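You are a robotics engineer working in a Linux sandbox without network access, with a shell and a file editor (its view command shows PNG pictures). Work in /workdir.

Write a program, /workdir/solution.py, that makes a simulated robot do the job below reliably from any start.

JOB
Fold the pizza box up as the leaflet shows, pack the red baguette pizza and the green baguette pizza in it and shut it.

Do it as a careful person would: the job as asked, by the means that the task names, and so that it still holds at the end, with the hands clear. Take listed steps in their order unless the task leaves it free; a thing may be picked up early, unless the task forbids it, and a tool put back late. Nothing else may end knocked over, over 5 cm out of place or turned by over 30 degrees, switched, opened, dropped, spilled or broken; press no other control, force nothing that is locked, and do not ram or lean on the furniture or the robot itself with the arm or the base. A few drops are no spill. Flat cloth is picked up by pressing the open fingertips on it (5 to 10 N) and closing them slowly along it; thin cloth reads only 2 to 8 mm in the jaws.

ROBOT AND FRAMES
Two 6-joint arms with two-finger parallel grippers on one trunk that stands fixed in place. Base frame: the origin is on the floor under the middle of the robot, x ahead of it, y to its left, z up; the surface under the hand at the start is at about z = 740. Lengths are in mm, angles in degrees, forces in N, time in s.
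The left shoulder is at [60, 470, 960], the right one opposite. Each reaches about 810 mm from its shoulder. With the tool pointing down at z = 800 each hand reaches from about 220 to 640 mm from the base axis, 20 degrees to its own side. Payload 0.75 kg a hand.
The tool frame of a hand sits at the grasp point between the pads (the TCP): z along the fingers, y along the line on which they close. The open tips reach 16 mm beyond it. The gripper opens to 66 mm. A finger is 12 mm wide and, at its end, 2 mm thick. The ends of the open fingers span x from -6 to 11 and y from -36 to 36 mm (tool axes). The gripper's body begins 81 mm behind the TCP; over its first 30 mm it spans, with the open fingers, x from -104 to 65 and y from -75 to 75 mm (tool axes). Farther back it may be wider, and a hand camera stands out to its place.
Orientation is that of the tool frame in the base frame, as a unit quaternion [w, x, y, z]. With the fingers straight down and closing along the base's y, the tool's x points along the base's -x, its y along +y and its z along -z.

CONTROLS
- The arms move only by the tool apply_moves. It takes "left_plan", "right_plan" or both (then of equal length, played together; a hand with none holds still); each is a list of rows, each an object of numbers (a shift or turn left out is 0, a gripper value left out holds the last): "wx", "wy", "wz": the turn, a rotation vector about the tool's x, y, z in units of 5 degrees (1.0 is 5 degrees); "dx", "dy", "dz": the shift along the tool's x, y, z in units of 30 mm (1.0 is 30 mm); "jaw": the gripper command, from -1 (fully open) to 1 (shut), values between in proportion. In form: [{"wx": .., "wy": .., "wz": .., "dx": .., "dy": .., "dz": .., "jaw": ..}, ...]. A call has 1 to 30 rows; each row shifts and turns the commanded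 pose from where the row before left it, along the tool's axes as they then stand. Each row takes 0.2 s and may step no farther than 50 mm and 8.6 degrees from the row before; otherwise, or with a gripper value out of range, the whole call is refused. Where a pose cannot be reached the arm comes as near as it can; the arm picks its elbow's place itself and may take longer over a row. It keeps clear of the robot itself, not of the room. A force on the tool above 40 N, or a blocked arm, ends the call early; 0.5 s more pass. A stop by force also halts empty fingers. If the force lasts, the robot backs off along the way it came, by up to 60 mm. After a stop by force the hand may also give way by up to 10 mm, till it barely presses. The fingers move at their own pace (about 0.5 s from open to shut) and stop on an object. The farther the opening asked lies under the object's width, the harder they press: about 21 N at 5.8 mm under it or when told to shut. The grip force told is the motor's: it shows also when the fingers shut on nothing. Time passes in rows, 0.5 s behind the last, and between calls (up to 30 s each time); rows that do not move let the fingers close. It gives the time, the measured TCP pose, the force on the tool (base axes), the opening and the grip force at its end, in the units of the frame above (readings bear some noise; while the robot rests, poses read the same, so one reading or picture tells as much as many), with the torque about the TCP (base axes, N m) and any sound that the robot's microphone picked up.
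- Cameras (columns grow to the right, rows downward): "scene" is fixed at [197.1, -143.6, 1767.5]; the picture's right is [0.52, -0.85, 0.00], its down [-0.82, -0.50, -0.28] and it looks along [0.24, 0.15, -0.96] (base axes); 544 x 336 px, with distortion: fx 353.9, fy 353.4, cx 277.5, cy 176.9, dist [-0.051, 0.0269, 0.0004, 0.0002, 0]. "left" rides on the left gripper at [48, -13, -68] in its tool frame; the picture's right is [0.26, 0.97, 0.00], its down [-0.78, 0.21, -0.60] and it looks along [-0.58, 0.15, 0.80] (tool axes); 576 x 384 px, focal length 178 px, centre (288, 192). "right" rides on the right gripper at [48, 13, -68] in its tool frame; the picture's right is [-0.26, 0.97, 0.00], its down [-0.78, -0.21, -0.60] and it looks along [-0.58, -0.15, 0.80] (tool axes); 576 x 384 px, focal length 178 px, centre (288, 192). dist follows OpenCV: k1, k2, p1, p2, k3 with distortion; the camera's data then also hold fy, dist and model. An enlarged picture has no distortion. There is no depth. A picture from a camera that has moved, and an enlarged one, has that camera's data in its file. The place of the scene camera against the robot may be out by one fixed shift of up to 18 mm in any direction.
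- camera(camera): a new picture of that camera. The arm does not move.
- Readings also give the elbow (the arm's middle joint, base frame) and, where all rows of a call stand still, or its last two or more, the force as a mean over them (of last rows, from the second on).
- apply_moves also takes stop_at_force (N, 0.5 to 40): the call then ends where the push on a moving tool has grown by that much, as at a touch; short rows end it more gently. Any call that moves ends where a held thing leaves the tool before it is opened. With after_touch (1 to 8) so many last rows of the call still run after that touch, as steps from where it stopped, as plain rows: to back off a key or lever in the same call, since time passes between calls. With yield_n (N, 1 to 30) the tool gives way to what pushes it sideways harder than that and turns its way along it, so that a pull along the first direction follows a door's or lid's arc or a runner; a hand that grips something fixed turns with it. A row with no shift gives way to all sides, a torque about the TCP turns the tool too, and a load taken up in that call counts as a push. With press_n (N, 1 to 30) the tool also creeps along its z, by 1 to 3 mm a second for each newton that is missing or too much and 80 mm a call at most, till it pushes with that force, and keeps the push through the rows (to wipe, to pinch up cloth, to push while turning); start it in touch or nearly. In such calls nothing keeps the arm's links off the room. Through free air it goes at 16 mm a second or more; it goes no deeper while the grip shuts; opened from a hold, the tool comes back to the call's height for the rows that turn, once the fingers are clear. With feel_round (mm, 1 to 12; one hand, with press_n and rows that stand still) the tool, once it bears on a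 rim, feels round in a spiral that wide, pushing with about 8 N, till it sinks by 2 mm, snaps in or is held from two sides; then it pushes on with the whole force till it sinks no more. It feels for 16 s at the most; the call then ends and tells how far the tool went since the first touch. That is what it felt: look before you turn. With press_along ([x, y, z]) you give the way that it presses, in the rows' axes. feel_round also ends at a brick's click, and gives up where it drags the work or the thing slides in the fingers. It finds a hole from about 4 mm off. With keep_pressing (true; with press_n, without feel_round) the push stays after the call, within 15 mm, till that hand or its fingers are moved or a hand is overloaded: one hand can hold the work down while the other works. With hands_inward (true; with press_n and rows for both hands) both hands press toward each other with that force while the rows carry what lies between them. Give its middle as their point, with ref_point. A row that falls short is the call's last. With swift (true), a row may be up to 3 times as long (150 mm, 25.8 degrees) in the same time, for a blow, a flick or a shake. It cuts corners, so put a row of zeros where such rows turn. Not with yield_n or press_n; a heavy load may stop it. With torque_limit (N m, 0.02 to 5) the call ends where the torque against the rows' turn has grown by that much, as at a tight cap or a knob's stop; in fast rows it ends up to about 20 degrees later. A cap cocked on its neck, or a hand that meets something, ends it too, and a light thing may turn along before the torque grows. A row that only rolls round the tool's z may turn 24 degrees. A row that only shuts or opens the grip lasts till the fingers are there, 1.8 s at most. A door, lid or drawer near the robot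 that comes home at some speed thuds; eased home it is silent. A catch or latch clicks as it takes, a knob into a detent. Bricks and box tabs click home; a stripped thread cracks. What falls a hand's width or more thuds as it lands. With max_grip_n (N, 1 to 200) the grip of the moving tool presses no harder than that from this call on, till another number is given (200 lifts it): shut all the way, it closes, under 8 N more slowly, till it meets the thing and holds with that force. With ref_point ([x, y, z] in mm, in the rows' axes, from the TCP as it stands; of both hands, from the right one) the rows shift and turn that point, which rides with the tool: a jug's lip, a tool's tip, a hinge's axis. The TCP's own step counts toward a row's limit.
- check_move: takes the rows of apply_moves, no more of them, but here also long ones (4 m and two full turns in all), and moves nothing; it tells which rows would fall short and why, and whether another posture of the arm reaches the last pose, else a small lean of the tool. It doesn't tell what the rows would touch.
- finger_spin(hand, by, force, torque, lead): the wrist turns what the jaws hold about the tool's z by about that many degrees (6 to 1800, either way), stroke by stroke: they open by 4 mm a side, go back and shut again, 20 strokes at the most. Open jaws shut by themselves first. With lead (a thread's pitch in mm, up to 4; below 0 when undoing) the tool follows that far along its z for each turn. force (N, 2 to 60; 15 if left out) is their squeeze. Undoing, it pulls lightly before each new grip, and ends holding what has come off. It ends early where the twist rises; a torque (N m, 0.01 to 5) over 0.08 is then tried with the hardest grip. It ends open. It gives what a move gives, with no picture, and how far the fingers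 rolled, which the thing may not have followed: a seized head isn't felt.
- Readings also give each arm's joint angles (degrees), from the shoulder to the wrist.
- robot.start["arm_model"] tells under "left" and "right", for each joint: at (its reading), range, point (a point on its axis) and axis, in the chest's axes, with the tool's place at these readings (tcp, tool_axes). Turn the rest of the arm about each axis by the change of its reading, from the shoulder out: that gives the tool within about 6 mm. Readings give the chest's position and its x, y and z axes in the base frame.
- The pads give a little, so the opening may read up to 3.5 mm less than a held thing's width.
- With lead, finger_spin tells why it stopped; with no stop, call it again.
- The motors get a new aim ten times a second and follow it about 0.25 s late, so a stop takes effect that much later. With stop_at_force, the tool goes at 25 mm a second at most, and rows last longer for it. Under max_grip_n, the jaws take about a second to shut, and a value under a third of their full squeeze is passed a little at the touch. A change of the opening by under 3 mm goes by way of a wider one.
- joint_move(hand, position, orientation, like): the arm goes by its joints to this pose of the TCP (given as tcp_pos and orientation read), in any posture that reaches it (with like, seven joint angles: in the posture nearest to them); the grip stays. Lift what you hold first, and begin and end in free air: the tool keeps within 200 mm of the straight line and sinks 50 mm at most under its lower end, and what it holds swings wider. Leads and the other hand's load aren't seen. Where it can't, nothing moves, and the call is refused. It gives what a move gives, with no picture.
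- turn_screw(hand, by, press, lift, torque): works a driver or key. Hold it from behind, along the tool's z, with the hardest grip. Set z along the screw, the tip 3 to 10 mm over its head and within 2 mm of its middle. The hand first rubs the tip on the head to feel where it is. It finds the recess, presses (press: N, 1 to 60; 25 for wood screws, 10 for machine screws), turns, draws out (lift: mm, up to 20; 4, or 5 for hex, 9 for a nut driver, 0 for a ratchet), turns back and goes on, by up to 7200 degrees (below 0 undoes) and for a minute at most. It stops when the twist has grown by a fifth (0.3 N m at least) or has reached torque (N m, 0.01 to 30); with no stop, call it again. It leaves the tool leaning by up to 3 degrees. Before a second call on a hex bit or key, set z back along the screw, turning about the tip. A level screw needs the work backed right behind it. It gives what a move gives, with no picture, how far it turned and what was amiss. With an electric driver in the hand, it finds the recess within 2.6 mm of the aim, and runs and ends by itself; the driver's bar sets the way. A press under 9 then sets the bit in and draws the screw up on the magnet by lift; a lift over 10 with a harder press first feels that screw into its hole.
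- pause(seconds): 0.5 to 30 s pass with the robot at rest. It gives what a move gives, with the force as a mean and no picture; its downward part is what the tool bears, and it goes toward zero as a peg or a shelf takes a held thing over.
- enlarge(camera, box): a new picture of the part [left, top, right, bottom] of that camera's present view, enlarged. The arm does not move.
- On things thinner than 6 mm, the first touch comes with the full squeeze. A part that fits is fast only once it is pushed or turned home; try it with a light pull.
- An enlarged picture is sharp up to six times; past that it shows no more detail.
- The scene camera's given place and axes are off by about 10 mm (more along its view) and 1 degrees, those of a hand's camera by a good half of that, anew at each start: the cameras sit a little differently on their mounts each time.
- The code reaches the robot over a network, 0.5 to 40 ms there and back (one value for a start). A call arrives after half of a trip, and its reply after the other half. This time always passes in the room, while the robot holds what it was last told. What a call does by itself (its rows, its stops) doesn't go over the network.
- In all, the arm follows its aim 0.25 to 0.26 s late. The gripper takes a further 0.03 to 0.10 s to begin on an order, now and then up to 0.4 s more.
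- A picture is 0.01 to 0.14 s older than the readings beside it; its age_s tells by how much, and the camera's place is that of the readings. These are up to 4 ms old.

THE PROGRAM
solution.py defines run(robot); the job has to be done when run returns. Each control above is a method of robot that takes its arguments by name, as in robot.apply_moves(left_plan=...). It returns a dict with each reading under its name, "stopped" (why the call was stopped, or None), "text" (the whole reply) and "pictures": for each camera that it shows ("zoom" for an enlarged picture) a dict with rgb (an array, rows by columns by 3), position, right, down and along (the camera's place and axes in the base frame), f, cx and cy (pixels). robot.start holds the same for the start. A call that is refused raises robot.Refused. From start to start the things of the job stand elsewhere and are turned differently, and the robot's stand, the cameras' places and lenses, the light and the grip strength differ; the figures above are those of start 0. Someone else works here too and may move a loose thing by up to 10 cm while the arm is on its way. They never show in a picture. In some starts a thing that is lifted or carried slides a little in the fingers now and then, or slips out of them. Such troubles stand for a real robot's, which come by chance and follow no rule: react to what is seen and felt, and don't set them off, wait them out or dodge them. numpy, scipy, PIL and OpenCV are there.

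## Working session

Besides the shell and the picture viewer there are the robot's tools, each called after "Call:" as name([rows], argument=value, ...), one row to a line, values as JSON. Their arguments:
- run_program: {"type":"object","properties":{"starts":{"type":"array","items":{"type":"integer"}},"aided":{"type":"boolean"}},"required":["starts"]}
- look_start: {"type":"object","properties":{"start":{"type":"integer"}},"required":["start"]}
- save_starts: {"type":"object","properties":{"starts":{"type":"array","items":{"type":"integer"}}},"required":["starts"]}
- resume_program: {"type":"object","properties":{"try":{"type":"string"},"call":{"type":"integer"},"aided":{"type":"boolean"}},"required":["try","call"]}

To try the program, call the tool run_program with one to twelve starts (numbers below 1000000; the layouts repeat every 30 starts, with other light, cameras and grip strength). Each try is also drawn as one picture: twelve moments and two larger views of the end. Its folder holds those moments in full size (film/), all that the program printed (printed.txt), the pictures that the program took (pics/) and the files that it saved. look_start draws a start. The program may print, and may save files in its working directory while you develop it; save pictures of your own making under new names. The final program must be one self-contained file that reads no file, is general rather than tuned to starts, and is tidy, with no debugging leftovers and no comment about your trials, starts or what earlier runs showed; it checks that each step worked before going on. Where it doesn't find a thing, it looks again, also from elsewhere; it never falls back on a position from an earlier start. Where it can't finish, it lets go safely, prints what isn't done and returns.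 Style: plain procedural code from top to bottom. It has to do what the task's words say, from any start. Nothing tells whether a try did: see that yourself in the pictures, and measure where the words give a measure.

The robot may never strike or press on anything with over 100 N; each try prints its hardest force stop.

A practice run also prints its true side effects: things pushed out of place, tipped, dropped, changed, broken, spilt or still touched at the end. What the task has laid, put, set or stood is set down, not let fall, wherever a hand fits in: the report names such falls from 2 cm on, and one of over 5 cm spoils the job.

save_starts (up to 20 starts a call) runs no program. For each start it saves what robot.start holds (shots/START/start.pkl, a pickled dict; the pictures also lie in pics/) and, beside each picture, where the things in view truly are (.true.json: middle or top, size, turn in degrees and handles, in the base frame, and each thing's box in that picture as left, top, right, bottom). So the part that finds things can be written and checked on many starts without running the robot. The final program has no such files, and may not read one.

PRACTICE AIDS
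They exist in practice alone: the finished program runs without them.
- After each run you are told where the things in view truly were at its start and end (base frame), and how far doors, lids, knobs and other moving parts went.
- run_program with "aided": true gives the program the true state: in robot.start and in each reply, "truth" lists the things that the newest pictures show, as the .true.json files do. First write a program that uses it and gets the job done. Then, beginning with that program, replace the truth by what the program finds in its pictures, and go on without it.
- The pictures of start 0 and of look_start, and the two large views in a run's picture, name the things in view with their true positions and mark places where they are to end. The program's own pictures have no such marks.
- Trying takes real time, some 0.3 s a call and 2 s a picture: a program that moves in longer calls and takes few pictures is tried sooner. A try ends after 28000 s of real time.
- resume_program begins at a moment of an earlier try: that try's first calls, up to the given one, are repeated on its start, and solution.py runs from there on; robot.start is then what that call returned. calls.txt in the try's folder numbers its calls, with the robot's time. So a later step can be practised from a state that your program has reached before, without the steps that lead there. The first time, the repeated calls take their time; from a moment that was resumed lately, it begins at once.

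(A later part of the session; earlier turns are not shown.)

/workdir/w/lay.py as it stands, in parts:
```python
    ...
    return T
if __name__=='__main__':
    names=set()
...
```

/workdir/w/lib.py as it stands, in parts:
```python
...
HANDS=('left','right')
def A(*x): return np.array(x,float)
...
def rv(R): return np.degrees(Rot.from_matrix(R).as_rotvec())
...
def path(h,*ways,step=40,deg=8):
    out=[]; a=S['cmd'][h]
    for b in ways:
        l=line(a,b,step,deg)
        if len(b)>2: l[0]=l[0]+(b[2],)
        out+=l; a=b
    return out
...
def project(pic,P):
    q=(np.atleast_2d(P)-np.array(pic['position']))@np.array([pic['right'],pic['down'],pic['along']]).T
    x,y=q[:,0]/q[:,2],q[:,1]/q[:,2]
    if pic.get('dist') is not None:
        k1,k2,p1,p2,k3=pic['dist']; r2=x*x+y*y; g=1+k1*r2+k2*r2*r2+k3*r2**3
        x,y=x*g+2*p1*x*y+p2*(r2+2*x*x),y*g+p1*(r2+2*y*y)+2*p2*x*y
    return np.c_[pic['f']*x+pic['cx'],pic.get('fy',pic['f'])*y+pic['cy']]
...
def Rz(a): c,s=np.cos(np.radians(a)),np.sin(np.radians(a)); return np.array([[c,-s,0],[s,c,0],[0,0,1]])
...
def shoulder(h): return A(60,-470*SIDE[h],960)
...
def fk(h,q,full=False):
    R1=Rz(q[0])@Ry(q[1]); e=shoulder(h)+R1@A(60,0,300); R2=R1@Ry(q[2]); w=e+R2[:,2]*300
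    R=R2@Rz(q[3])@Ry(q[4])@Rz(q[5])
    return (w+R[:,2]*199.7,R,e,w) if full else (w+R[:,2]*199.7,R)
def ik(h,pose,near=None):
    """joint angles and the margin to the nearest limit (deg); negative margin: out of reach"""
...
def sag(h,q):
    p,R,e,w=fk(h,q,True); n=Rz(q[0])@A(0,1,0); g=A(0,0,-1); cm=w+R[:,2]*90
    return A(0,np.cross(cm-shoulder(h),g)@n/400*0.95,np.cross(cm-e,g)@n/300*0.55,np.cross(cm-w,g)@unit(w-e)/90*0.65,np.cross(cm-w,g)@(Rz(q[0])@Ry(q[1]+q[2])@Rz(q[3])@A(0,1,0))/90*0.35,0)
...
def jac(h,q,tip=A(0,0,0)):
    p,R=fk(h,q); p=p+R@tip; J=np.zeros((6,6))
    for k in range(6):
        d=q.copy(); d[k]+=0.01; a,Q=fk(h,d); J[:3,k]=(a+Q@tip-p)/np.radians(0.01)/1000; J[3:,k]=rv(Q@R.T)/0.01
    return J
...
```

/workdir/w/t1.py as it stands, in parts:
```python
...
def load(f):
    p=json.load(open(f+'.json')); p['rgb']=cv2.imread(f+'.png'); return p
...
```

Call:
run_program(starts=[22,7], aided=true)

```text
start 22: the program ran to its end; ended at 135 s after 105 calls; force stops 0; side effects: none; picture: runs/023_start22/film.png
truly, at the start (base frame, mm): pizza box middle [382.0, 96.0, 741.0], turned 2.0 degrees; red baguette pizza middle [612.0, -184.0, 761.0], turned -52.0 degrees; pizza box inside top [382.0, 98.0, 743.0], turned 2.0 degrees; green baguette pizza middle [573.0, -129.0, 761.0], turned -57.0 degrees; pizza box left back ear middle [260.0, 215.0, 741.0], turned to 0.0 degrees (shut 90.0, open 0.0); pizza box left side middle [264.0, 92.0, 741.0], turned to -0.0 degrees (shut 90.0, open 0.0); pizza box back wall middle [378.0, 219.0, 741.0], turned to -0.0 degrees (shut 90.0, open 0.0); pizza box left lid wing middle [267.0, 337.0, 741.0], turned to 0.0 degrees (shut 90.0, open 0.0); pizza box lid middle [375.0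, 337.0, 741.0], turned to 0.0 degrees (shut 90.0, open 0.0); pizza box right back ear middle [496.0, 222.0, 741.0], turned to 0.0 degrees (shut 90.0, open 0.0); pizza box right side middle [500.0, 99.0, 741.0], turned to 0.0 degrees (shut 90.0, open 0.0); pizza box left front ear middle [267.0, -30.0, 741.0], turned to -0.0 degrees (shut 90.0, open 0.0); pizza box front wall middle [385.0, -27.0, 741.0], turned to -0.0 degrees (shut 90.0, open 0.0); pizza box wall top middle [386.0, -57.0, 741.0], turned to -0.0 degrees (shut 90.0, open 0.0); pizza box right lid wing middle [483.0, 344.0, 741.0], turned to 0.0 degrees (shut 90.0, open 0.0); pizza box inner wall middle [387.0, -87.0, 741.0], turned to -0.0 degrees (shut 90.0, open 0.0)
truly, at the end (base frame, mm): pizza box middle [382.0, 96.0, 741.0], turned 2.0 degrees; red baguette pizza middle [612.0, -184.0, 761.0], turned -52.0 degrees; pizza box inside top [382.0, 98.0, 743.0], turned 2.0 degrees; green baguette pizza middle [573.0, -129.0, 761.0], turned -57.0 degrees; red napkin middle [386.0, -402.0, 757.0], its own corners [[403.0, -472.0, 741.0], [484.0, -377.0, 764.0], [423.0, -279.0, 741.0], [307.0, -412.0, 741.0]], 34% lying open; pizza box lid flap middle [372.0, 450.0, 741.0], turned to 0.0 degrees (shut 90.0, open 0.0); pizza box lid middle [375.0, 337.0, 741.0], turned to 0.0 degrees (shut 90.0, open 0.0); pizza box left lid wing middle [267.0, 337.0, 741.0], turned to 0.0 degrees (shut 90.0, open 0.0); pizza box right lid wing middle [483.0, 344.0, 741.0], turned to 0.0 degrees (shut 90.0, open 0.0); pizza box back wall middle [378.0, 219.0, 741.0], turned to -0.0 degrees (shut 90.0, open 0.0); pizza box left back ear middle [260.0, 215.0, 741.0], turned to 0.0 degrees (shut 90.0, open 0.0); brown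 pot lid middle [441.0, 652.0, 747.0], turned 90.0 degrees; pizza box right back ear middle [496.0, 222.0, 741.0], turned to 0.0 degrees (shut 90.0, open 0.0); yellow dish cloth middle [614.0, -403.0, 754.0], its own corners [[714.0, -404.0, 751.0], [663.0, -365.0, 741.0], [511.0, -377.0, 741.0], [633.0, -517.0, 742.0]], 37% lying open; blue pot lid middle [536.0, 652.0, 747.0], turned 90.0 degrees; pizza box inner wall middle [387.0, -87.0, 741.0], turned to -0.0 degrees (shut 90.0, open 0.0)
truly, parts that move: pizza box left back ear turns from 90 (shut) to 0 (open) degrees: 0 at the start, 0 to 0 on the way, 0 at the end; pizza box left side turns from 90 (shut) to 0 (open) degrees: -0 at the start, -0 to -0 on the way, -0 at the end; pizza box back wall turns from 90 (shut) to 0 (open) degrees: -0 at the start, -0 to -0 on the way, -0 at the end; pizza box left lid wing turns from 90 (shut) to 0 (open) degrees: 0 at the start, 0 to 0 on the way, 0 at the end; pizza box lid turns from 90 (shut) to 0 (open) degrees: 0 at the start, 0 to 0 on the way, 0 at the end; pizza box right back ear turns from 90 (shut) to 0 (open) degrees: 0 at the start, 0 to 0 on the way, 0 at the end; pizza box right side turns from 90 (shut) to 0 (open) degrees: 0 at the start, 0 to 0 on the way, 0 at the end; pizza box left front ear turns from 90 (shut) to 0 (open) degrees: -0 at the start, -0 to -0 on the way, -0 at the end

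start 7: the program ran to its end; ended at 122 s after 104 calls; force stops 0; side effects: none; picture: runs/023_start7/film.png
truly, at the start (base frame, mm): pizza box middle [454.0, 203.0, 741.0], turned 0.0 degrees; red baguette pizza middle [377.0, -86.0, 761.0], turned 63.0 degrees; pizza box inside top [454.0, 205.0, 743.0], turned 0.0 degrees; green baguette pizza middle [342.0, -145.0, 761.0], turned 58.0 degrees; serving board middle [359.0, -115.0, 746.0], turned 60.0 degrees; pizza box inner wall middle [455.0, 20.0, 741.0], turned to -0.0 degrees (shut 90.0, open 0.0); pizza box left front ear middle [337.0, 80.0, 741.0], turned to -0.0 degrees (shut 90.0, open 0.0); pizza box wall top middle [455.0, 50.0, 741.0], turned to -0.0 degrees (shut 90.0, open 0.0); pizza box left side middle [336.0, 202.0, 741.0], turned to 0.0 degrees (shut 90.0, open 0.0); pizza box front wall middle [455.0, 80.0, 741.0], turned to -0.0 degrees (shut 90.0, open 0.0); red napkin middle [336.0, -352.0, 757.0], its own corners [[353.0, -422.0, 741.0], [434.0, -327.0, 764.0], [373.0, -229.0, 741.0], [257.0, -362.0, 741.0]], 34% lying open; pizza box left back ear middle [336.0, 325.0, 741.0], turned to 0.0 degrees (shut 90.0, open 0.0); pizza box back wall middle [454.0, 326.0, 741.0], turned to -0.0 degrees (shut 90.0, open 0.0); pizza box right front ear middle [573.0, 81.0, 741.0], turned to -0.0 degrees (shut 90.0, open 0.0); yellow dish cloth middle [564.0, -353.0, 754.0], its own corners [[664.0, -354.0, 751.0], [613.0, -315.0, 741.0], [461.0, -327.0, 741.0], [583.0, -467.0, 742.0]], 37% lying open; pizza box right side middle [572.0, 203.0, 741.0], turned to 0.0 degrees (shut 90.0, open 0.0)
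truly, at the end (base frame, mm): pizza box middle [454.0, 203.0, 741.0], turned 0.0 degrees; red baguette pizza middle [377.0, -86.0, 761.0], turned 63.0 degrees; pizza box inside top [454.0, 205.0, 743.0], turned 0.0 degrees; green baguette pizza middle [342.0, -145.0, 761.0], turned 58.0 degrees; red napkin middle [336.0, -352.0, 757.0], its own corners [[353.0, -422.0, 741.0], [434.0, -327.0, 764.0], [373.0, -229.0, 741.0], [257.0, -362.0, 741.0]], 34% lying open; pizza box left lid wing middle [346.0, 447.0, 741.0], turned to 0.0 degrees (shut 90.0, open 0.0); pizza box left back ear middle [336.0, 325.0, 741.0], turned to 0.0 degrees (shut 90.0, open 0.0); pizza box lid middle [454.0, 444.0, 741.0], turned to 0.0 degrees (shut 90.0, open 0.0); pizza box back wall middle [454.0, 326.0, 741.0], turned to -0.0 degrees (shut 90.0, open 0.0); pizza box lid flap middle [453.0, 558.0, 741.0], turned to 0.0 degrees (shut 90.0, open 0.0); pizza box left side middle [336.0, 202.0, 741.0], turned to 0.0 degrees (shut 90.0, open 0.0); yellow dish cloth middle [564.0, -353.0, 754.0], its own corners [[664.0, -354.0, 751.0], [613.0, -315.0, 741.0], [461.0, -327.0, 741.0], [583.0, -467.0, 742.0]], 37% lying open; pizza box right lid wing middle [561.0, 448.0, 741.0], turned to 0.0 degrees (shut 90.0, open 0.0); pizza box right back ear middle [572.0, 326.0, 741.0], turned to 0.0 degrees (shut 90.0, open 0.0); serving board middle [359.0, -115.0, 746.0], turned 60.0 degrees; brown pot lid middle [391.0, 702.0, 747.0], turned 90.0 degrees
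truly, parts that move: pizza box inner wall turns from 90 (shut) to 0 (open) degrees: -0 at the start, -0 to -0 on the way, -0 at the end; pizza box left front ear turns from 90 (shut) to 0 (open) degrees: -0 at the start, -0 to -0 on the way, -0 at the end; pizza box wall top turns from 90 (shut) to 0 (open) degrees: -0 at the start, -0 to -0 on the way, -0 at the end; pizza box left side turns from 90 (shut) to 0 (open) degrees: 0 at the start, 0 to 0 on the way, 0 at the end; pizza box front wall turns from 90 (shut) to 0 (open) degrees: -0 at the start, -0 to -0 on the way, -0 at the end; pizza box left back ear turns from 90 (shut) to 0 (open) degrees: 0 at the start, 0 to 0 on the way, 0 at the end; pizza box back wall turns from 90 (shut) to 0 (open) degrees: -0 at the start, -0 to -0 on the way, -0 at the end; pizza box right front ear turns from 90 (shut) to 0 (open) degrees: -0 at the start, -0 to -0 on the way, -0 at the end
```

```bash
cd /workdir; ls runs/023_start22 runs/023_start22/pics | head -20; cat > w/ov.py <<'EOF'
import pickle,sys,cv2,numpy as np
sys.path.insert(0,'w'); from lib import *
HALF=[(0,-207),(34,-207),(36,-209.8),(66,-209.8),(68,-207),(86,-207),(89,-156.6),(89,-150),(92.3,-150),(95.2,-153),(133,-153),(143,-133),(143,-93.3),(144.7,-93.3),(144.7,93.3),(143,93.3),(143,133),(133,153),(95.2,153),(87.2,156),(98,159),(106,165),(114,174),(123,188),(132.8,206),(132.8,309.5),(87.2,327),(83,333.5),(71,378.5),(0,378.5)]
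O=np.array(HALF+[(-u,v) for u,v in HALF[::-1]])
D,T,box=pickle.load(open(sys.argv[1],'rb')); ims=[]
for i in map(int,sys.argv[2:]):
    h,p,q,m=D[i]; im=np.ascontiguousarray(p['rgb'][...,::-1]); P=np.c_[O,np.full(len(O),2.8)]@box[1].T+box[0]
    P=np.vstack([a+(b-a)*np.linspace(0,1,8)[:,None] for a,b in zip(P,P[1:])])
    ok=(P-p['position'])@np.array(p['along'])>20
    for x,y in project(p,P[ok]): cv2.circle(im,(int(x),int(y)),1,(0,0,255),-1)
    ims.append(im)
cv2.imwrite('w/t.png',np.vstack([np.hstack(ims[i:i+2]) for i in range(0,len(ims),2)]))
print({k:v for k,v in p.items() if k!='rgb'})
EOF
python3 w/ov.py runs/023_start22/cal.pkl 2 9 15 27 33 44
```

```text
runs/023_start22:
cal.pkl
calls.txt
film
film.png
log.pkl
pics
printed.txt
solution.py

runs/023_start22/pics:
000_left.json
000_left.png
000_right.json
000_right.png
000_scene.json
000_scene.png
004_scene.json
004_scene.png
006_left.json
{'position': array([451.3, -52.4, 860.3]), 'right': array([-0.4, -0.9, -0.3]), 'down': array([-0.8,  0.1,  0.7]), 'along': array([-0.6,  0.5, -0.7]), 'f': 178.2, 'cx': 288.0, 'cy': 192.0, 'age_s': 0.046}
```

View /workdir/w/t.png

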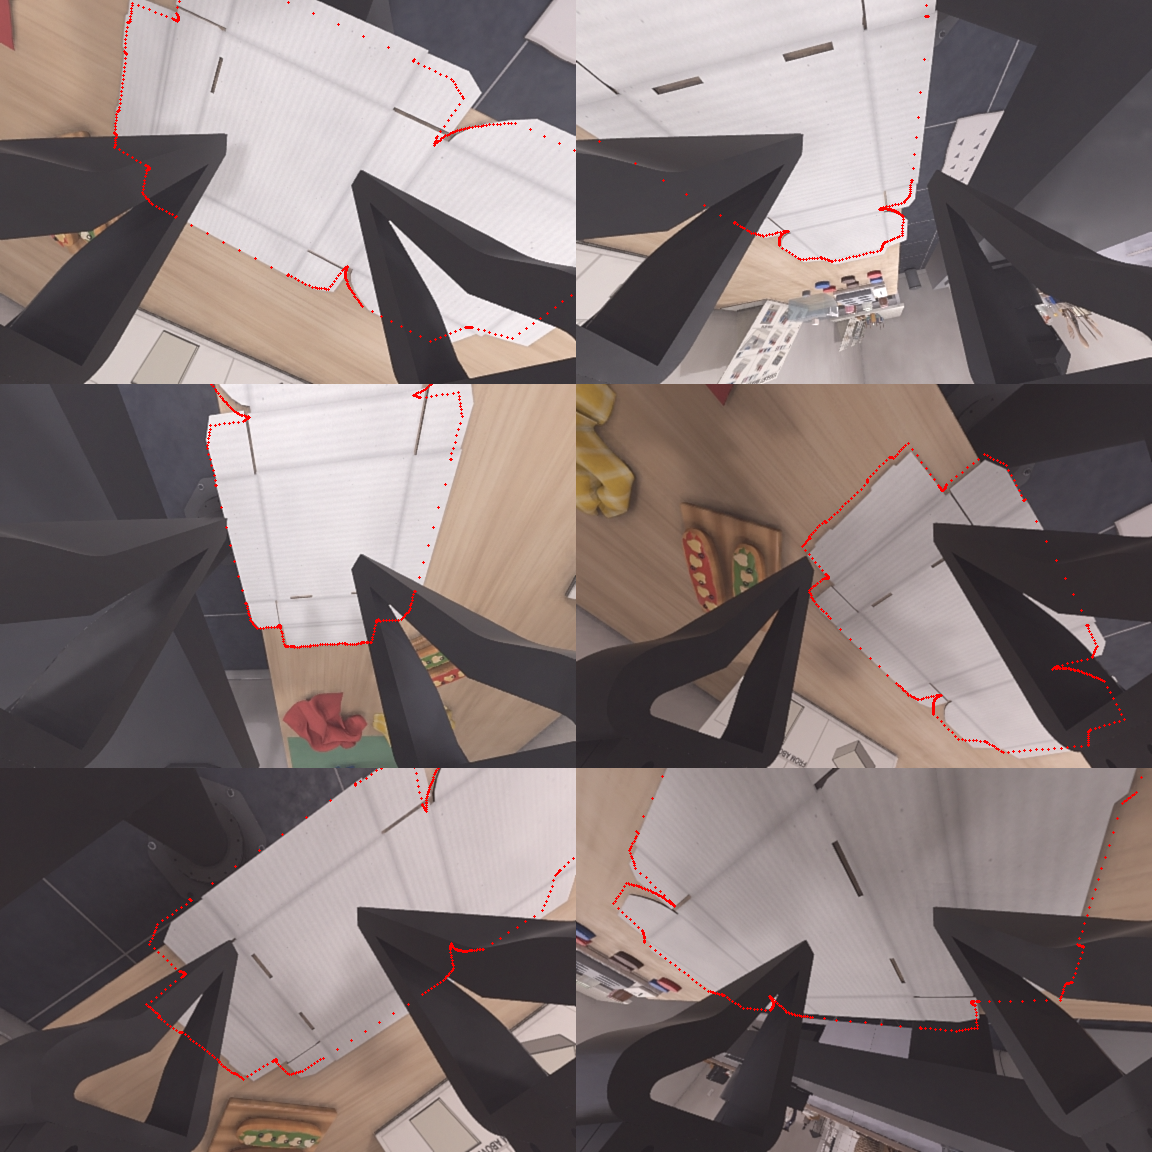

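```bash
cd /workdir; python3 - <<'EOF'
import pickle,cv2,numpy as np
D,T,box=pickle.load(open('runs/023_start22/cal.pkl','rb'))
c=lambda i,x,y: cv2.resize(D[i][1]['rgb'][y:y+90,x:x+130,::-1],None,fx=4,fy=4,interpolation=cv2.INTER_CUBIC)
cv2.imwrite('w/t.png',np.vstack([np.hstack([c(27,260,50),c(33,250,240)]),np.hstack([c(44,20,90),c(2,380,60)])]))
EOF
```

```text
(no output)
```

View /workdir/w/t.png

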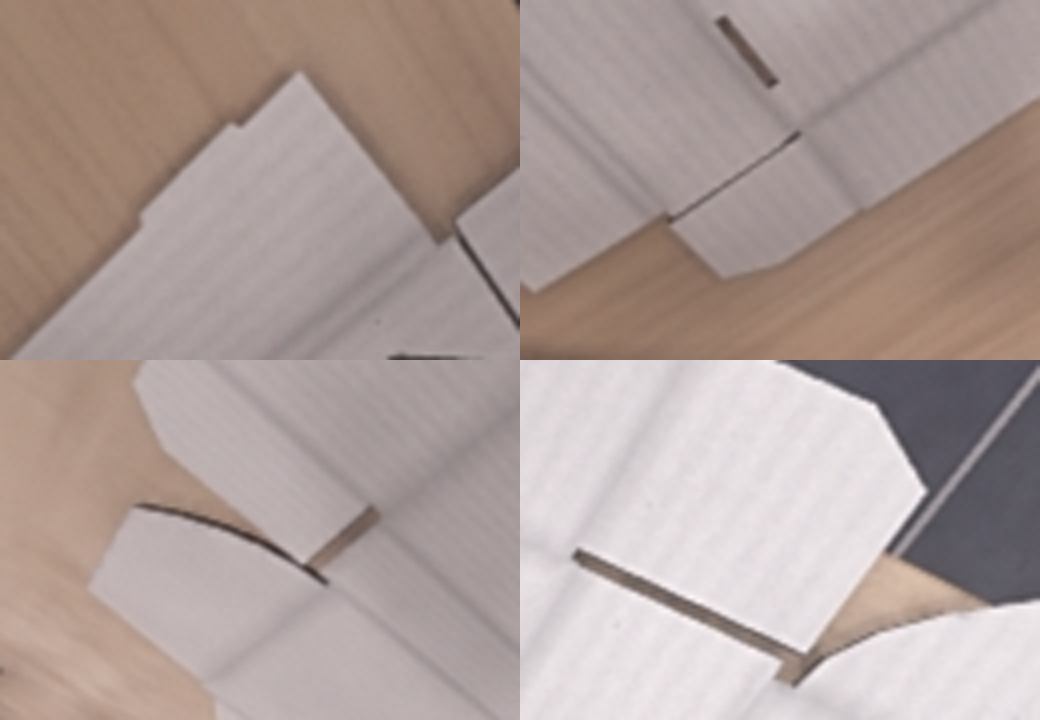

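```bash
cd /workdir; cat > w/vis.py <<'EOF'
import pickle,sys,cv2,numpy as np
sys.path.insert(0,'/workdir/w'); from lib import *
from scipy.ndimage import map_coordinates
from scipy.optimize import least_squares
HALF=[(0,-207),(34,-207),(34,-209.8),(68,-209.8),(68,-207),(86,-207),(89,-156.6),(89,-150),(92.3,-150),(92.3,-96),(95.2,-96),(95.2,-153),(133,-153),(143,-133),(143,-93.3),(144.7,-93.3),(144.7,93.3),(143,93.3),(143,133),(133,153),(95.2,153),(95.2,96),(92,96),(92,149.7),(87.2,149.7),(87.2,156),(98,159),(106,165),(114,174),(123,188),(132.8,206),(132.8,309.5),(87.2,327),(87.2,333),(83,333.5),(71,378.5),(0,378.5)]
SLOT=[(32,-92.3),(32,-87.5),(69,-87.5),(69,-92.3),(32,-92.3)]
def samples(step=6):
    P=[];N=[];K=[];k=0
    for poly in (HALF,SLOT):
        for a,b in zip(poly,poly[1:]):
            a,b=A(*a),A(*b); L=np.linalg.norm(b-a); k+=1
            if L<8: continue
            t=(b-a)/L; n=A(t[1],-t[0]); m=max(1,int((L-4)/step))
            for s in (np.arange(m)+.5)/m:
                p=a+t*(2+s*(L-4))
                for sg in (1,-1): P.append([sg*p[0],p[1],2.8]); N.append([sg*n[0],n[1],0]); K.append(k-1)
    return np.array(P),np.array(N),np.array(K)
P0,N0,K0=samples()
THIN=np.isin(K0,[8,10,20,22])|(K0>=len(HALF)-1)
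def cam_of(p): return np.array(p['position'],float),np.array([p['right'],p['down'],p['along']],float).T
def proj(p,cam,P):
    q=(P-cam[0])@cam[1]; z=np.maximum(q[:,2],1e-3); return np.c_[q[:,0]/z*p['f']+p['cx']-.5,q[:,1]/z*p['f']+p['cy']-.5],q[:,2]
def prep(p):
    rgb=cv2.GaussianBlur(p['rgb'].astype(np.float32),(0,0),.7); return rgb
def search(p,rgb,cam,P,N,R):
    uv,z=proj(p,cam,P); t,_=proj(p,cam,P+np.cross(N,[0,0,1])); t-=uv; o,_=proj(p,cam,P+N); o-=uv
    n=np.c_[t[:,1],-t[:,0]]; n/=np.linalg.norm(n,axis=1)[:,None]+1e-9; sc=(n*o).sum(1); n*=np.sign(sc)[:,None]
    s=np.arange(-R-2,R+2.01,.5); X=uv[:,None]+s[None,:,None]*n[:,None]
    H,W=rgb.shape[:2]; ok=(z>25)&(uv[:,0]>3)&(uv[:,0]<W-4)&(uv[:,1]>3)&(uv[:,1]<H-4)
    c=cv2.remap(rgb,X[...,0].astype(np.float32),X[...,1].astype(np.float32),cv2.INTER_LINEAR,borderMode=cv2.BORDER_REPLICATE)
    b=c[...,2]; g=b[:,3:-5]-b[:,5:-3]; ins=c[:,:-8]; out=c[:,8:]
    white=(ins[...,2]>95)&(ins[...,2]>0.85*ins[...,0])
    sco=g*white*(1-0.4*np.abs(s[4:-4])/R); i=sco.argmax(1).clip(1,g.shape[1]-2); r=np.arange(len(i))
    a,m,e=g[r,i-1],g[r,i],g[r,i+1]; d=s[4:-4][i]+np.clip(.25*(a-e)/np.minimum(a-2*m+e,-1e-6),-.5,.5)
    ok&=(sco[r,i]>7)&(np.abs(d)<R-.6)
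    return ok,uv+n*d[:,None],n,np.abs(sc),out[r,i]
def moved(cam,x): return cam[0]+x[:3],Rot.from_rotvec(np.radians(x[3:6])).as_matrix()@cam[1]
def fit(p,cam,radii=(24,16,10,6,4,2.5,2.5)):
    rgb=prep(p); x=np.zeros(6); c0=cam
    for R in radii:
        cam=moved(c0,x); ok,m,n,sc,out=search(p,rgb,cam,P0,N0,R); ok&=(~THIN|((R<5)&(sc>1.0)))
        if ok.sum()<15: return None
        f=lambda x: np.r_[((proj(p,moved(c0,x),P0[ok])[0]-m[ok])*n[ok]).sum(1)/(R/8),x[:3]/20,x[3:]/5]
        r=least_squares(f,x,loss='cauchy'); x=r.x
    e=r.fun[:-6]*R/8; good=np.abs(e)<1; idx=np.where(ok)[0][good]
    return moved(c0,x),idx,m[idx],n[idx],e[good],np.sqrt(np.diag(np.linalg.inv(r.jac.T@r.jac)))
if __name__=='__main__':
    D,T,box=pickle.load(open(sys.argv[1],'rb')); out=[]
    for h,p,q,m in D[1:]:
        c=cam_of(p); c=(box[1].T@(c[0]-box[0]),box[1].T@c[1]); r=fit(p,c)
        if r is None: continue
        out.append((h,p,q,m,c,r))
        if len(sys.argv)>2: print(h[0],q,len(r[1]),'%.2f'%r[4].std(),r[0][0]-c[0],rv(r[0][1]@c[1].T),'%.1f'%r[5][:3].max())
    pickle.dump((out,box),open(sys.argv[1].replace('cal','fit'),'wb'))
EOF
python3 w/vis.py runs/023_start22/cal.pkl v; python3 w/vis.py runs/023_start7/cal.pkl
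```

```text
l [-43.4  18.1  96.5 -24.4  82.9 -18.5] 165 0.25 [-0.  -5.7 -8.5] [-0.6 -0.6  0.3] 0.3
l [-37.1  25.6  93.4 -26.   64.7 -35.2] 166 0.29 [ 0.9 -2.5 -8.4] [-0.5 -1.1  0.1] 0.2
l [-33.8  13.9 106.5 -13.6  62.5 -49.2] 144 0.26 [ 0.9 -0.1 -7.3] [-0.5 -1.2 -0.1] 0.4
l [-59.9  29.3  89.3 -14.2  42.8 -62.5] 150 0.29 [ 2.5 -2.5 -6.5] [-1.1 -1.2 -0.2] 0.4
l [ -50.1   18.    89.9   -0.4   67.8 -103.6] 143 0.22 [ 1.2  3.1 -5.9] [-0.8 -1.3 -0.4] 0.9
l [ -41.3   34.6   89.3   -3.9   51.4 -125.9] 128 0.21 [-1.8  3.6 -5.6] [-0.3 -1.6 -0.4] 0.3
l [ -49.7   35.1   76.3    8.3   71.5 -145.3] 141 0.18 [-2.5  3.4 -4.1] [-0.3 -1.5 -0.7] 0.4
l [ -66.2   42.2   60.4   13.5   84.7 -145. ] 189 0.24 [-0.6  3.9 -3.9] [-0.7 -1.3 -0.7] 0.3
l [ -60.5   52.2   47.     1.2   99.2 -127.2] 175 0.26 [-0.6  4.4 -5. ] [-0.9 -1.3 -0.5] 0.3
l [ -63.8   47.7   38.4    3.5   92.9 -101.2] 182 0.18 [ 2.4  1.2 -5.8] [-1.1 -1.2 -0.3] 0.5
l [-58.8  41.7  55.5  -5.6  84.8 -65. ] 199 0.27 [ 2.3 -2.  -7.3] [-1.1 -1.  -0.1] 0.3
l [-48.   23.7  95.4   6.8  64.7  -6.7] 114 0.20 [ 2.  -4.9 -6. ] [-0.7 -0.1 -0.6] 0.5
l [-34.   28.3  85.5 -27.7  72.2  26.4] 105 0.24 [ 0.1 -7.1 -6. ] [-0.2 -0.4 -0.1] 0.7
l [-37.3  39.8  83.3 -32.1  56.2  23.5] 71 0.22 [-0.1 -5.5 -5.1] [-0.3 -0.7 -0. ] 0.7
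l [-53.   21.4  87.7   5.1  78.7  54.3] 124 0.20 [-5.  -7.5 -6.8] [ 0.1 -0.3 -0.4] 0.6
l [-40.   11.8 101.   11.2  90.5  40.8] 222 0.22 [-3.7 -5.2 -7.5] [-0.1 -0.1 -0.2] 0.4
l [-49.9  15.3 118.2  31.8  52.5  88.4] 130 0.22 [-7.2 -3.3 -6.8] [ 0.3 -0.2 -0.6] 0.2
l [-45.8  24.   86.4  35.2  74.8 116.5] 174 0.23 [-6.1 -1.3 -6.1] [ 0.6 -0.5 -0.6] 0.3
l [-39.7  42.7  46.2   2.1  98.9 103.5] 141 0.19 [-6.5 -4.8 -5.5] [ 0.6 -0.5 -0.2] 0.7
l [-50.7  45.   43.7   0.3 108.7  56.3] 118 0.19 [-4.8 -5.7 -6.9] [-0.1 -0.2 -0.2] 1.1
l [-55.3   2.5 125.8  50.9  31.6 141.1] 168 0.24 [-4.9  0.9 -6.3] [ 0.  -0.8 -0.7] 0.4
l [-25.   32.   94.6 -11.2  59.8 164.8] 88 0.30 [-9.  -0.3 -4. ] [ 0.7 -1.1 -0.4] 0.7
l [ -46.4    7.3  119.2   -0.2   35.3 -123. ] 131 0.21 [-0.9  1.6 -5.1] [-0.4 -1.5 -0.4] 0.5
l [ -41.6    8.8  123.3  -10.4   31.3 -138.5] 128 0.19 [-3.1  2.2 -5.7] [-0.  -1.5 -0.1] 0.4
r [ 49.   17.7  96.5  21.8  65.1 -21.5] 226 0.23 [ 9.3 -5.4  1.6] [ 0.1  3.5 -1.4] 0.4
r [ 57.1  39.8  73.3  -5.1  56.9 -22.5] 161 0.31 [11.1 -6.3  1.8] [-0.4  3.4 -2.3] 0.4
r [57.1 41.5 61.  -9.7 87.8 -7. ] 187 0.27 [11.2 -6.5  3.5] [-0.4  3.1 -2.3] 0.4
r [64.7 38.5 68.1 -8.7 66.  24.3] 160 0.26 [10.3 -8.7  2. ] [-0.4  2.9 -2.1] 0.2
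r [57.8 50.  58.1 32.  58.2 16.2] 158 0.22 [10.1 -7.6  2.4] [-0.   3.5 -0.8] 0.2
r [ 45.1  54.7  41.   44.5  94.6 -19.7] 212 0.28 [11.4 -6.7  3.3] [0.  3.3 0.2] 0.5
r [37.8 55.4 49.4 38.  95.8 17.3] 160 0.29 [ 9.8 -7.9  4.9] [ 0.5  3.  -0.5] 0.5
r [31.  40.6 66.  53.4 87.4 54.1] 211 0.23 [ 9.1 -8.1  4.4] [ 1.1  3.1 -0.2] 0.5
r [60.3 41.5 67.3 17.7 60.6 66.8] 127 0.19 [ 8.1 -8.8  1.8] [-0.3  3.1 -1.4] 0.3
r [65.  50.  63.  -1.3 35.8 86.1] 85 0.20 [12.3 -8.3 -0.4] [-0.4  3.4 -2. ] 0.7
r [44.7 25.2 90.1 50.5 51.8 56.9] 183 0.21 [ 7.9 -6.5  2.3] [ 1.   3.3 -0.7] 0.5
r [ 72.5  46.6  55.4 -41.6  85.9 -28.3] 175 0.28 [11.  -6.5  0.5] [-0.3  2.  -3. ] 0.4
r [ 55.2  39.4  68.  -22.5  72.2 -53.3] 151 0.33 [11.7 -5.4 -0.8] [-0.3  3.2 -2.8] 0.5
r [ 48.4  30.9  74.7  -1.9  65.9 -56.9] 200 0.27 [ 9.9 -4.3  0.1] [-0.1  3.5 -2. ] 0.5
r [ 46.2  29.5  70.4   9.2  74.8 -72.4] 198 0.24 [ 8.4 -2.9  0.6] [-0.2  3.4 -1.3] 0.6
r [ 43.7  35.9  66.1   1.5  76.5 -80.2] 140 0.25 [ 9.2 -2.7 -0.6] [-0.1  3.5 -1.7] 0.5
r [ 47.5  51.7  40.2   2.4  92.1 -65.5] 191 0.31 [10.4 -3.6  0.8] [-0.3  3.4 -1.4] 0.4
r [ 48.7  52.1  35.    3.9  97.3 -75.4] 160 0.27 [ 8.8 -3.1  0.7] [-0.5  3.1 -1. ] 0.7
r [ 58.5  59.   34.2   0.   84.7 -81.9] 151 0.28 [ 9.6 -3.7  0.1] [-0.9  3.3 -1.5] 0.3
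r [  48.5   45.1   72.7   17.7   47.9 -135.4] 175 0.27 [ 7.  -2.3 -1.3] [-0.3  3.5 -1.8] 0.3
r [  41.    45.3   55.6   29.6   51.6 -152.1] 206 0.33 [ 7.6 -1.4 -0.6] [ 0.3  3.6 -0.6] 0.3
r [  52.    20.3   91.5   -6.9   36.2 -115.5] 175 0.25 [10.5 -4.7 -4.2] [-0.2  3.6 -2.3] 0.6
r [ 56.4  25.1 100.3  -8.3  30.9 -99.5] 156 0.31 [ 9.2 -4.9 -2. ] [-0.8  3.2 -2.8] 0.5
r [  66.    32.2   79.2  -28.8   43.4 -163.4] 115 0.21 [ 9.6 -7.5 -5.3] [-0.6  2.1 -2.9] 0.6
```

```bash
cd /workdir; cat > w/bun.py <<'EOF'
import sys; sys.path.insert(0,'/workdir/w'); from vis import *
np.set_printoptions(precision=2,suppress=True,linewidth=200)
def torque(h,q):
    return sag(h,q)
def run(f,use):
    out,box=pickle.load(open(f,'rb')); obs=[]
    for h,p,q,m,c,r in out:
        q=ik(h,m,q)[0]; T=fk(h,q); c=cam_of(p); U,_,V=np.linalg.svd(c[1])
        obs.append((h,p,q,T[1].T@(c[0]-T[0]),T[1].T@U@V,r,torque(h,q)))
    M={h:(np.mean([o[3] for o in obs if o[0]==h],0),Rot.from_matrix([o[4] for o in obs if o[0]==h]).mean().as_matrix()) for h in HANDS}
    n=30
    def cam(x,o):
        h=o[0]; y=x[3+n*HANDS.index(h):][:n]; q=o[2]+y[:6]+y[12:18]*o[6]*use['flex']+y[18:24]*np.tanh(o[6]*10)*use['play']
        p,R=fk(h,q); p=p+y[24:27]*use['base']; c=(p+R@(M[h][0]+y[6:9]),R@Rot.from_rotvec(np.radians(y[9:12])).as_matrix()@M[h][1])
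        if use['tilt']: Q=Rot.from_rotvec(np.radians(y[27:30])).as_matrix(); c=(shoulder(h)+Q@(c[0]-shoulder(h)),Q@c[1])
        Rb=Rz(x[2])@box[1]; return Rb.T@(c[0]-box[0]-[x[0],x[1],0]),Rb.T@c[1]
    pr=np.r_[.3,.3,.3,np.tile(np.r_[[3]*6,[6]*3,[1]*3,[2]*6,[1]*6,[4]*3,[1]*3],2)]
    def res(x): return np.concatenate([((proj(o[1],cam(x,o),P0[o[5][1]])[0]-o[5][2])*o[5][3]).sum(1) for o in obs]+[x/pr*3])
    r=least_squares(res,np.zeros(3+2*n)); x=r.x
    e=np.array([np.r_[o[5][0][0]-cam(x,o)[0],rv(o[5][0][1]@cam(x,o)[1].T)] for o in obs])
    print([k for k in use if use[k]],'rms px %.3f'%r.fun[:-len(x)].std(),'pose res',e.std(0),'box',x[:3])
    for i,h in enumerate(HANDS):
        y=x[3+n*i:][:n]; print('  ',h,'off',y[:6],'cam',y[6:12],*([ 'flex',y[12:18]] if use['flex'] else []),*(['play',y[18:24]] if use['play'] else []),*(['base',y[24:30]] if use['base'] else []))
for f in sys.argv[1:]:
    for u in ((0,0,0,0),(1,0,0,0),(1,1,0,0),(1,1,1,1)): run(f,dict(zip(('flex','play','base','tilt'),u)))
EOF
time python3 w/bun.py runs/023_start22/fit.pkl runs/023_start7/fit.pkl
```

```text
[] rms px 0.440 pose res [1.38 0.56 0.59 0.09 0.28 0.09] box [-0.56 -1.37 -0.78]
   left off [-0.49 -0.01  0.19  0.52 -0.91  0.37] cam [-5.47  0.13  4.56  0.65  0.11  0.07]
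   right off [-1.28 -0.04 -0.12  1.85  2.07  0.83] cam [-0.93 -4.28  0.99 -0.38 -0.03  0.19]
['flex'] rms px 0.432 pose res [1.32 0.6  0.54 0.1  0.27 0.09] box [-0.43 -1.05 -0.76]
   left off [-0.46 -0.1   0.08  0.53 -0.94  0.37] cam [-5.47  0.17  4.57  0.65  0.1   0.07] flex [ 0.    0.05  0.33 -0.02 -0.25  0.  ]
   right off [-1.26  0.66 -0.49  1.83  2.13  0.83] cam [-0.69 -4.19  0.26 -0.36 -0.07  0.19] flex [ 0.   -0.37  0.22 -0.21 -0.13  0.  ]
['flex', 'play'] rms px 0.430 pose res [1.33 0.61 0.54 0.1  0.27 0.09] box [-0.42 -1.06 -0.76]
   left off [-0.46 -0.08  0.09  0.52 -0.94  0.39] cam [-5.45  0.18  4.57  0.65  0.1   0.07] flex [-0.    0.05  0.33  0.26 -0.01  0.  ] play [ 0.   -0.01 -0.01 -0.06 -0.04  0.  ]
   right off [-1.26  0.6  -0.46  1.83  2.13  0.83] cam [-0.69 -4.18  0.19 -0.36 -0.06  0.19] flex [-0.   -0.38  0.25 -0.14 -0.2  -0.  ] play [-0.    0.07 -0.05 -0.03  0.    0.  ]
['flex', 'play', 'base', 'tilt'] rms px 0.361 pose res [0.71 0.46 0.44 0.09 0.16 0.08] box [-0.03 -0.   -0.46]
   left off [-0.19  0.19 -0.03  0.46 -0.98  0.38] cam [-5.6   0.12  5.15  0.64  0.11  0.07] flex [ 0.   -0.13  0.26  0.21  0.46  0.  ] play [-0.    0.02 -0.01 -0.06 -0.07 -0.  ] base [-2.27  0.32  0.71  0.11 -0.11 -0.02]
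   right off [-0.72 -0.01 -0.05  1.84  2.05  0.95] cam [-0.62 -3.95  0.42 -0.39 -0.05  0.19] flex [ 0.   -0.1   0.31  0.11 -0.16 -0.  ] play [-0.   -0.   -0.01 -0.05 -0.   -0.  ] base [ 6.99 -0.25  0.53  0.06  0.19 -0.08]
[] rms px 0.390 pose res [0.7  0.61 0.49 0.08 0.15 0.08] box [-0.74 -0.34  0.07]
   left off [-0.07  0.32 -0.62  0.15  1.33  0.56] cam [-2.56  8.24  5.09 -0.11 -0.18 -0.11]
   right off [-0.5  -0.29  0.09  0.87  1.06 -1.33] cam [ 5.64 -3.47  7.21  0.36  0.42 -0.03]
['flex'] rms px 0.371 pose res [0.74 0.61 0.49 0.08 0.16 0.08] box [-0.5  -0.33  0.06]
   left off [-0.05  0.48 -0.72  0.17  1.34  0.56] cam [-2.65  8.22  5.25 -0.11 -0.14 -0.11] flex [-0.   -0.17  0.15  0.11  0.5  -0.  ]
   right off [-0.51 -0.03 -0.12  0.87  0.99 -1.33] cam [ 5.52 -3.49  7.71  0.35  0.46 -0.03] flex [ 0.   -0.24  0.46  0.18  0.46  0.  ]
['flex', 'play'] rms px 0.366 pose res [0.74 0.61 0.49 0.08 0.16 0.08] box [-0.49 -0.33  0.06]
   left off [-0.05  0.42 -0.62  0.16  1.35  0.57] cam [-2.69  8.24  5.29 -0.11 -0.14 -0.11] flex [ 0.   -0.17  0.13 -0.36  0.99 -0.  ] play [ 0.    0.05 -0.09  0.1  -0.06 -0.  ]
   right off [-0.51 -0.02 -0.14  0.87  1.   -1.33] cam [ 5.51 -3.48  7.76  0.35  0.46 -0.03] flex [-0.   -0.26  0.55  0.27  0.62 -0.  ] play [-0.   -0.   -0.02 -0.02 -0.04  0.  ]
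['flex', 'play', 'base', 'tilt'] rms px 0.325 pose res [0.58 0.51 0.46 0.06 0.14 0.07] box [-0.03 -0.01  0.02]
   left off [-0.16 -0.39 -0.19  0.14  1.4   0.53] cam [-2.45  8.1   4.7  -0.13 -0.2  -0.11] flex [ 0.    0.08 -0.28 -0.42  0.67 -0.  ] play [-0.   -0.04 -0.04  0.08 -0.05 -0.  ] base [ 2.69  0.61 -1.2   0.16  0.36 -0.02]
   right off [-0.45 -0.1   0.12  0.81  1.08 -1.29] cam [ 5.97 -3.27  6.51  0.36  0.45 -0.03] flex [-0.   -0.12  0.52  0.4   0.79 -0.  ] play [-0.   -0.01  0.01 -0.04 -0.15 -0.  ] base [ 2.11  1.51 -1.53  0.38  0.01 -0.05]
real	0m25.276s
user	0m35.059s
sys	0m0.336s
```

```bash
cd /workdir
cat > w/t4.py <<'EOF'
import sys; sys.path.insert(0,'/workdir/w'); from vis import *
C={(22,'left'):[-5.6,.12,5.15,.64,.11,.07],(22,'right'):[-.62,-3.95,.42,-.39,-.05,.19],(7,'left'):[-2.45,8.1,4.7,-.13,-.2,-.11],(7,'right'):[5.97,-3.27,6.51,.36,.45,-.03]}
ims=[]
for (s,h),y in C.items():
    D,_,_=pickle.load(open(f'runs/023_start{s}/cal.pkl','rb')); d=[x for x in D if x[0]==h]
    m=[(x[3][1].T@(cam_of(x[1])[0]-x[3][0]),x[3][1].T@cam_of(x[1])[1]) for x in d]; t=np.mean([a for a,b in m],0); R=Rot.from_matrix([b for a,b in m]).mean().as_matrix()
    np.set_printoptions(precision=4); print(s,h,t,R.T.ravel(),d[0][1]['f'])
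    im=np.percentile([x[1]['rgb'] for x in d],80,axis=0).astype(np.uint8)[...,::-1]; cam=(t+y[:3],Rot.from_rotvec(np.radians(y[3:])).as_matrix()@R)
    big=cv2.resize(im[115:205,185:395],None,fx=5,fy=5,interpolation=cv2.INTER_CUBIC)
    for sg in (1,-1):
        for x in (-4,2.5,8):
            for yy,col in ((33,(0,0,255)),(35.5,(0,255,0))):
                u,v=proj(d[0][1],cam,np.array([[x,sg*yy,16.]]))[0][0]; cv2.circle(big,(int((u-185+.5)*5),int((v-115+.5)*5)),2,col,-1)
    ims.append(big)
cv2.imwrite('w/t.png',cv2.resize(np.vstack([np.hstack(ims[:2]),np.hstack(ims[2:])]),None,fx=.7,fy=.7,interpolation=cv2.INTER_AREA))
EOF
python3 w/t4.py
```

```text
22 left [ 47.4746 -12.7493 -68.6057] [ 0.2574  0.9663  0.0009 -0.7751  0.2071 -0.5969 -0.577   0.153   0.8023] 178.2
22 right [ 47.7081  12.5822 -67.9983] [-0.2548  0.967   0.001  -0.776  -0.2038 -0.5969 -0.577  -0.1528  0.8023] 178.2
7 left [ 48.0526 -13.1666 -68.7328] [ 0.2558  0.9667 -0.0007 -0.7761  0.2049 -0.5964 -0.5764  0.1531  0.8027] 178.2
7 right [ 47.5742  12.7803 -67.9775] [-0.2566  0.9665 -0.0004 -0.7755 -0.2062 -0.5967 -0.5768 -0.1528  0.8025] 178.2
```

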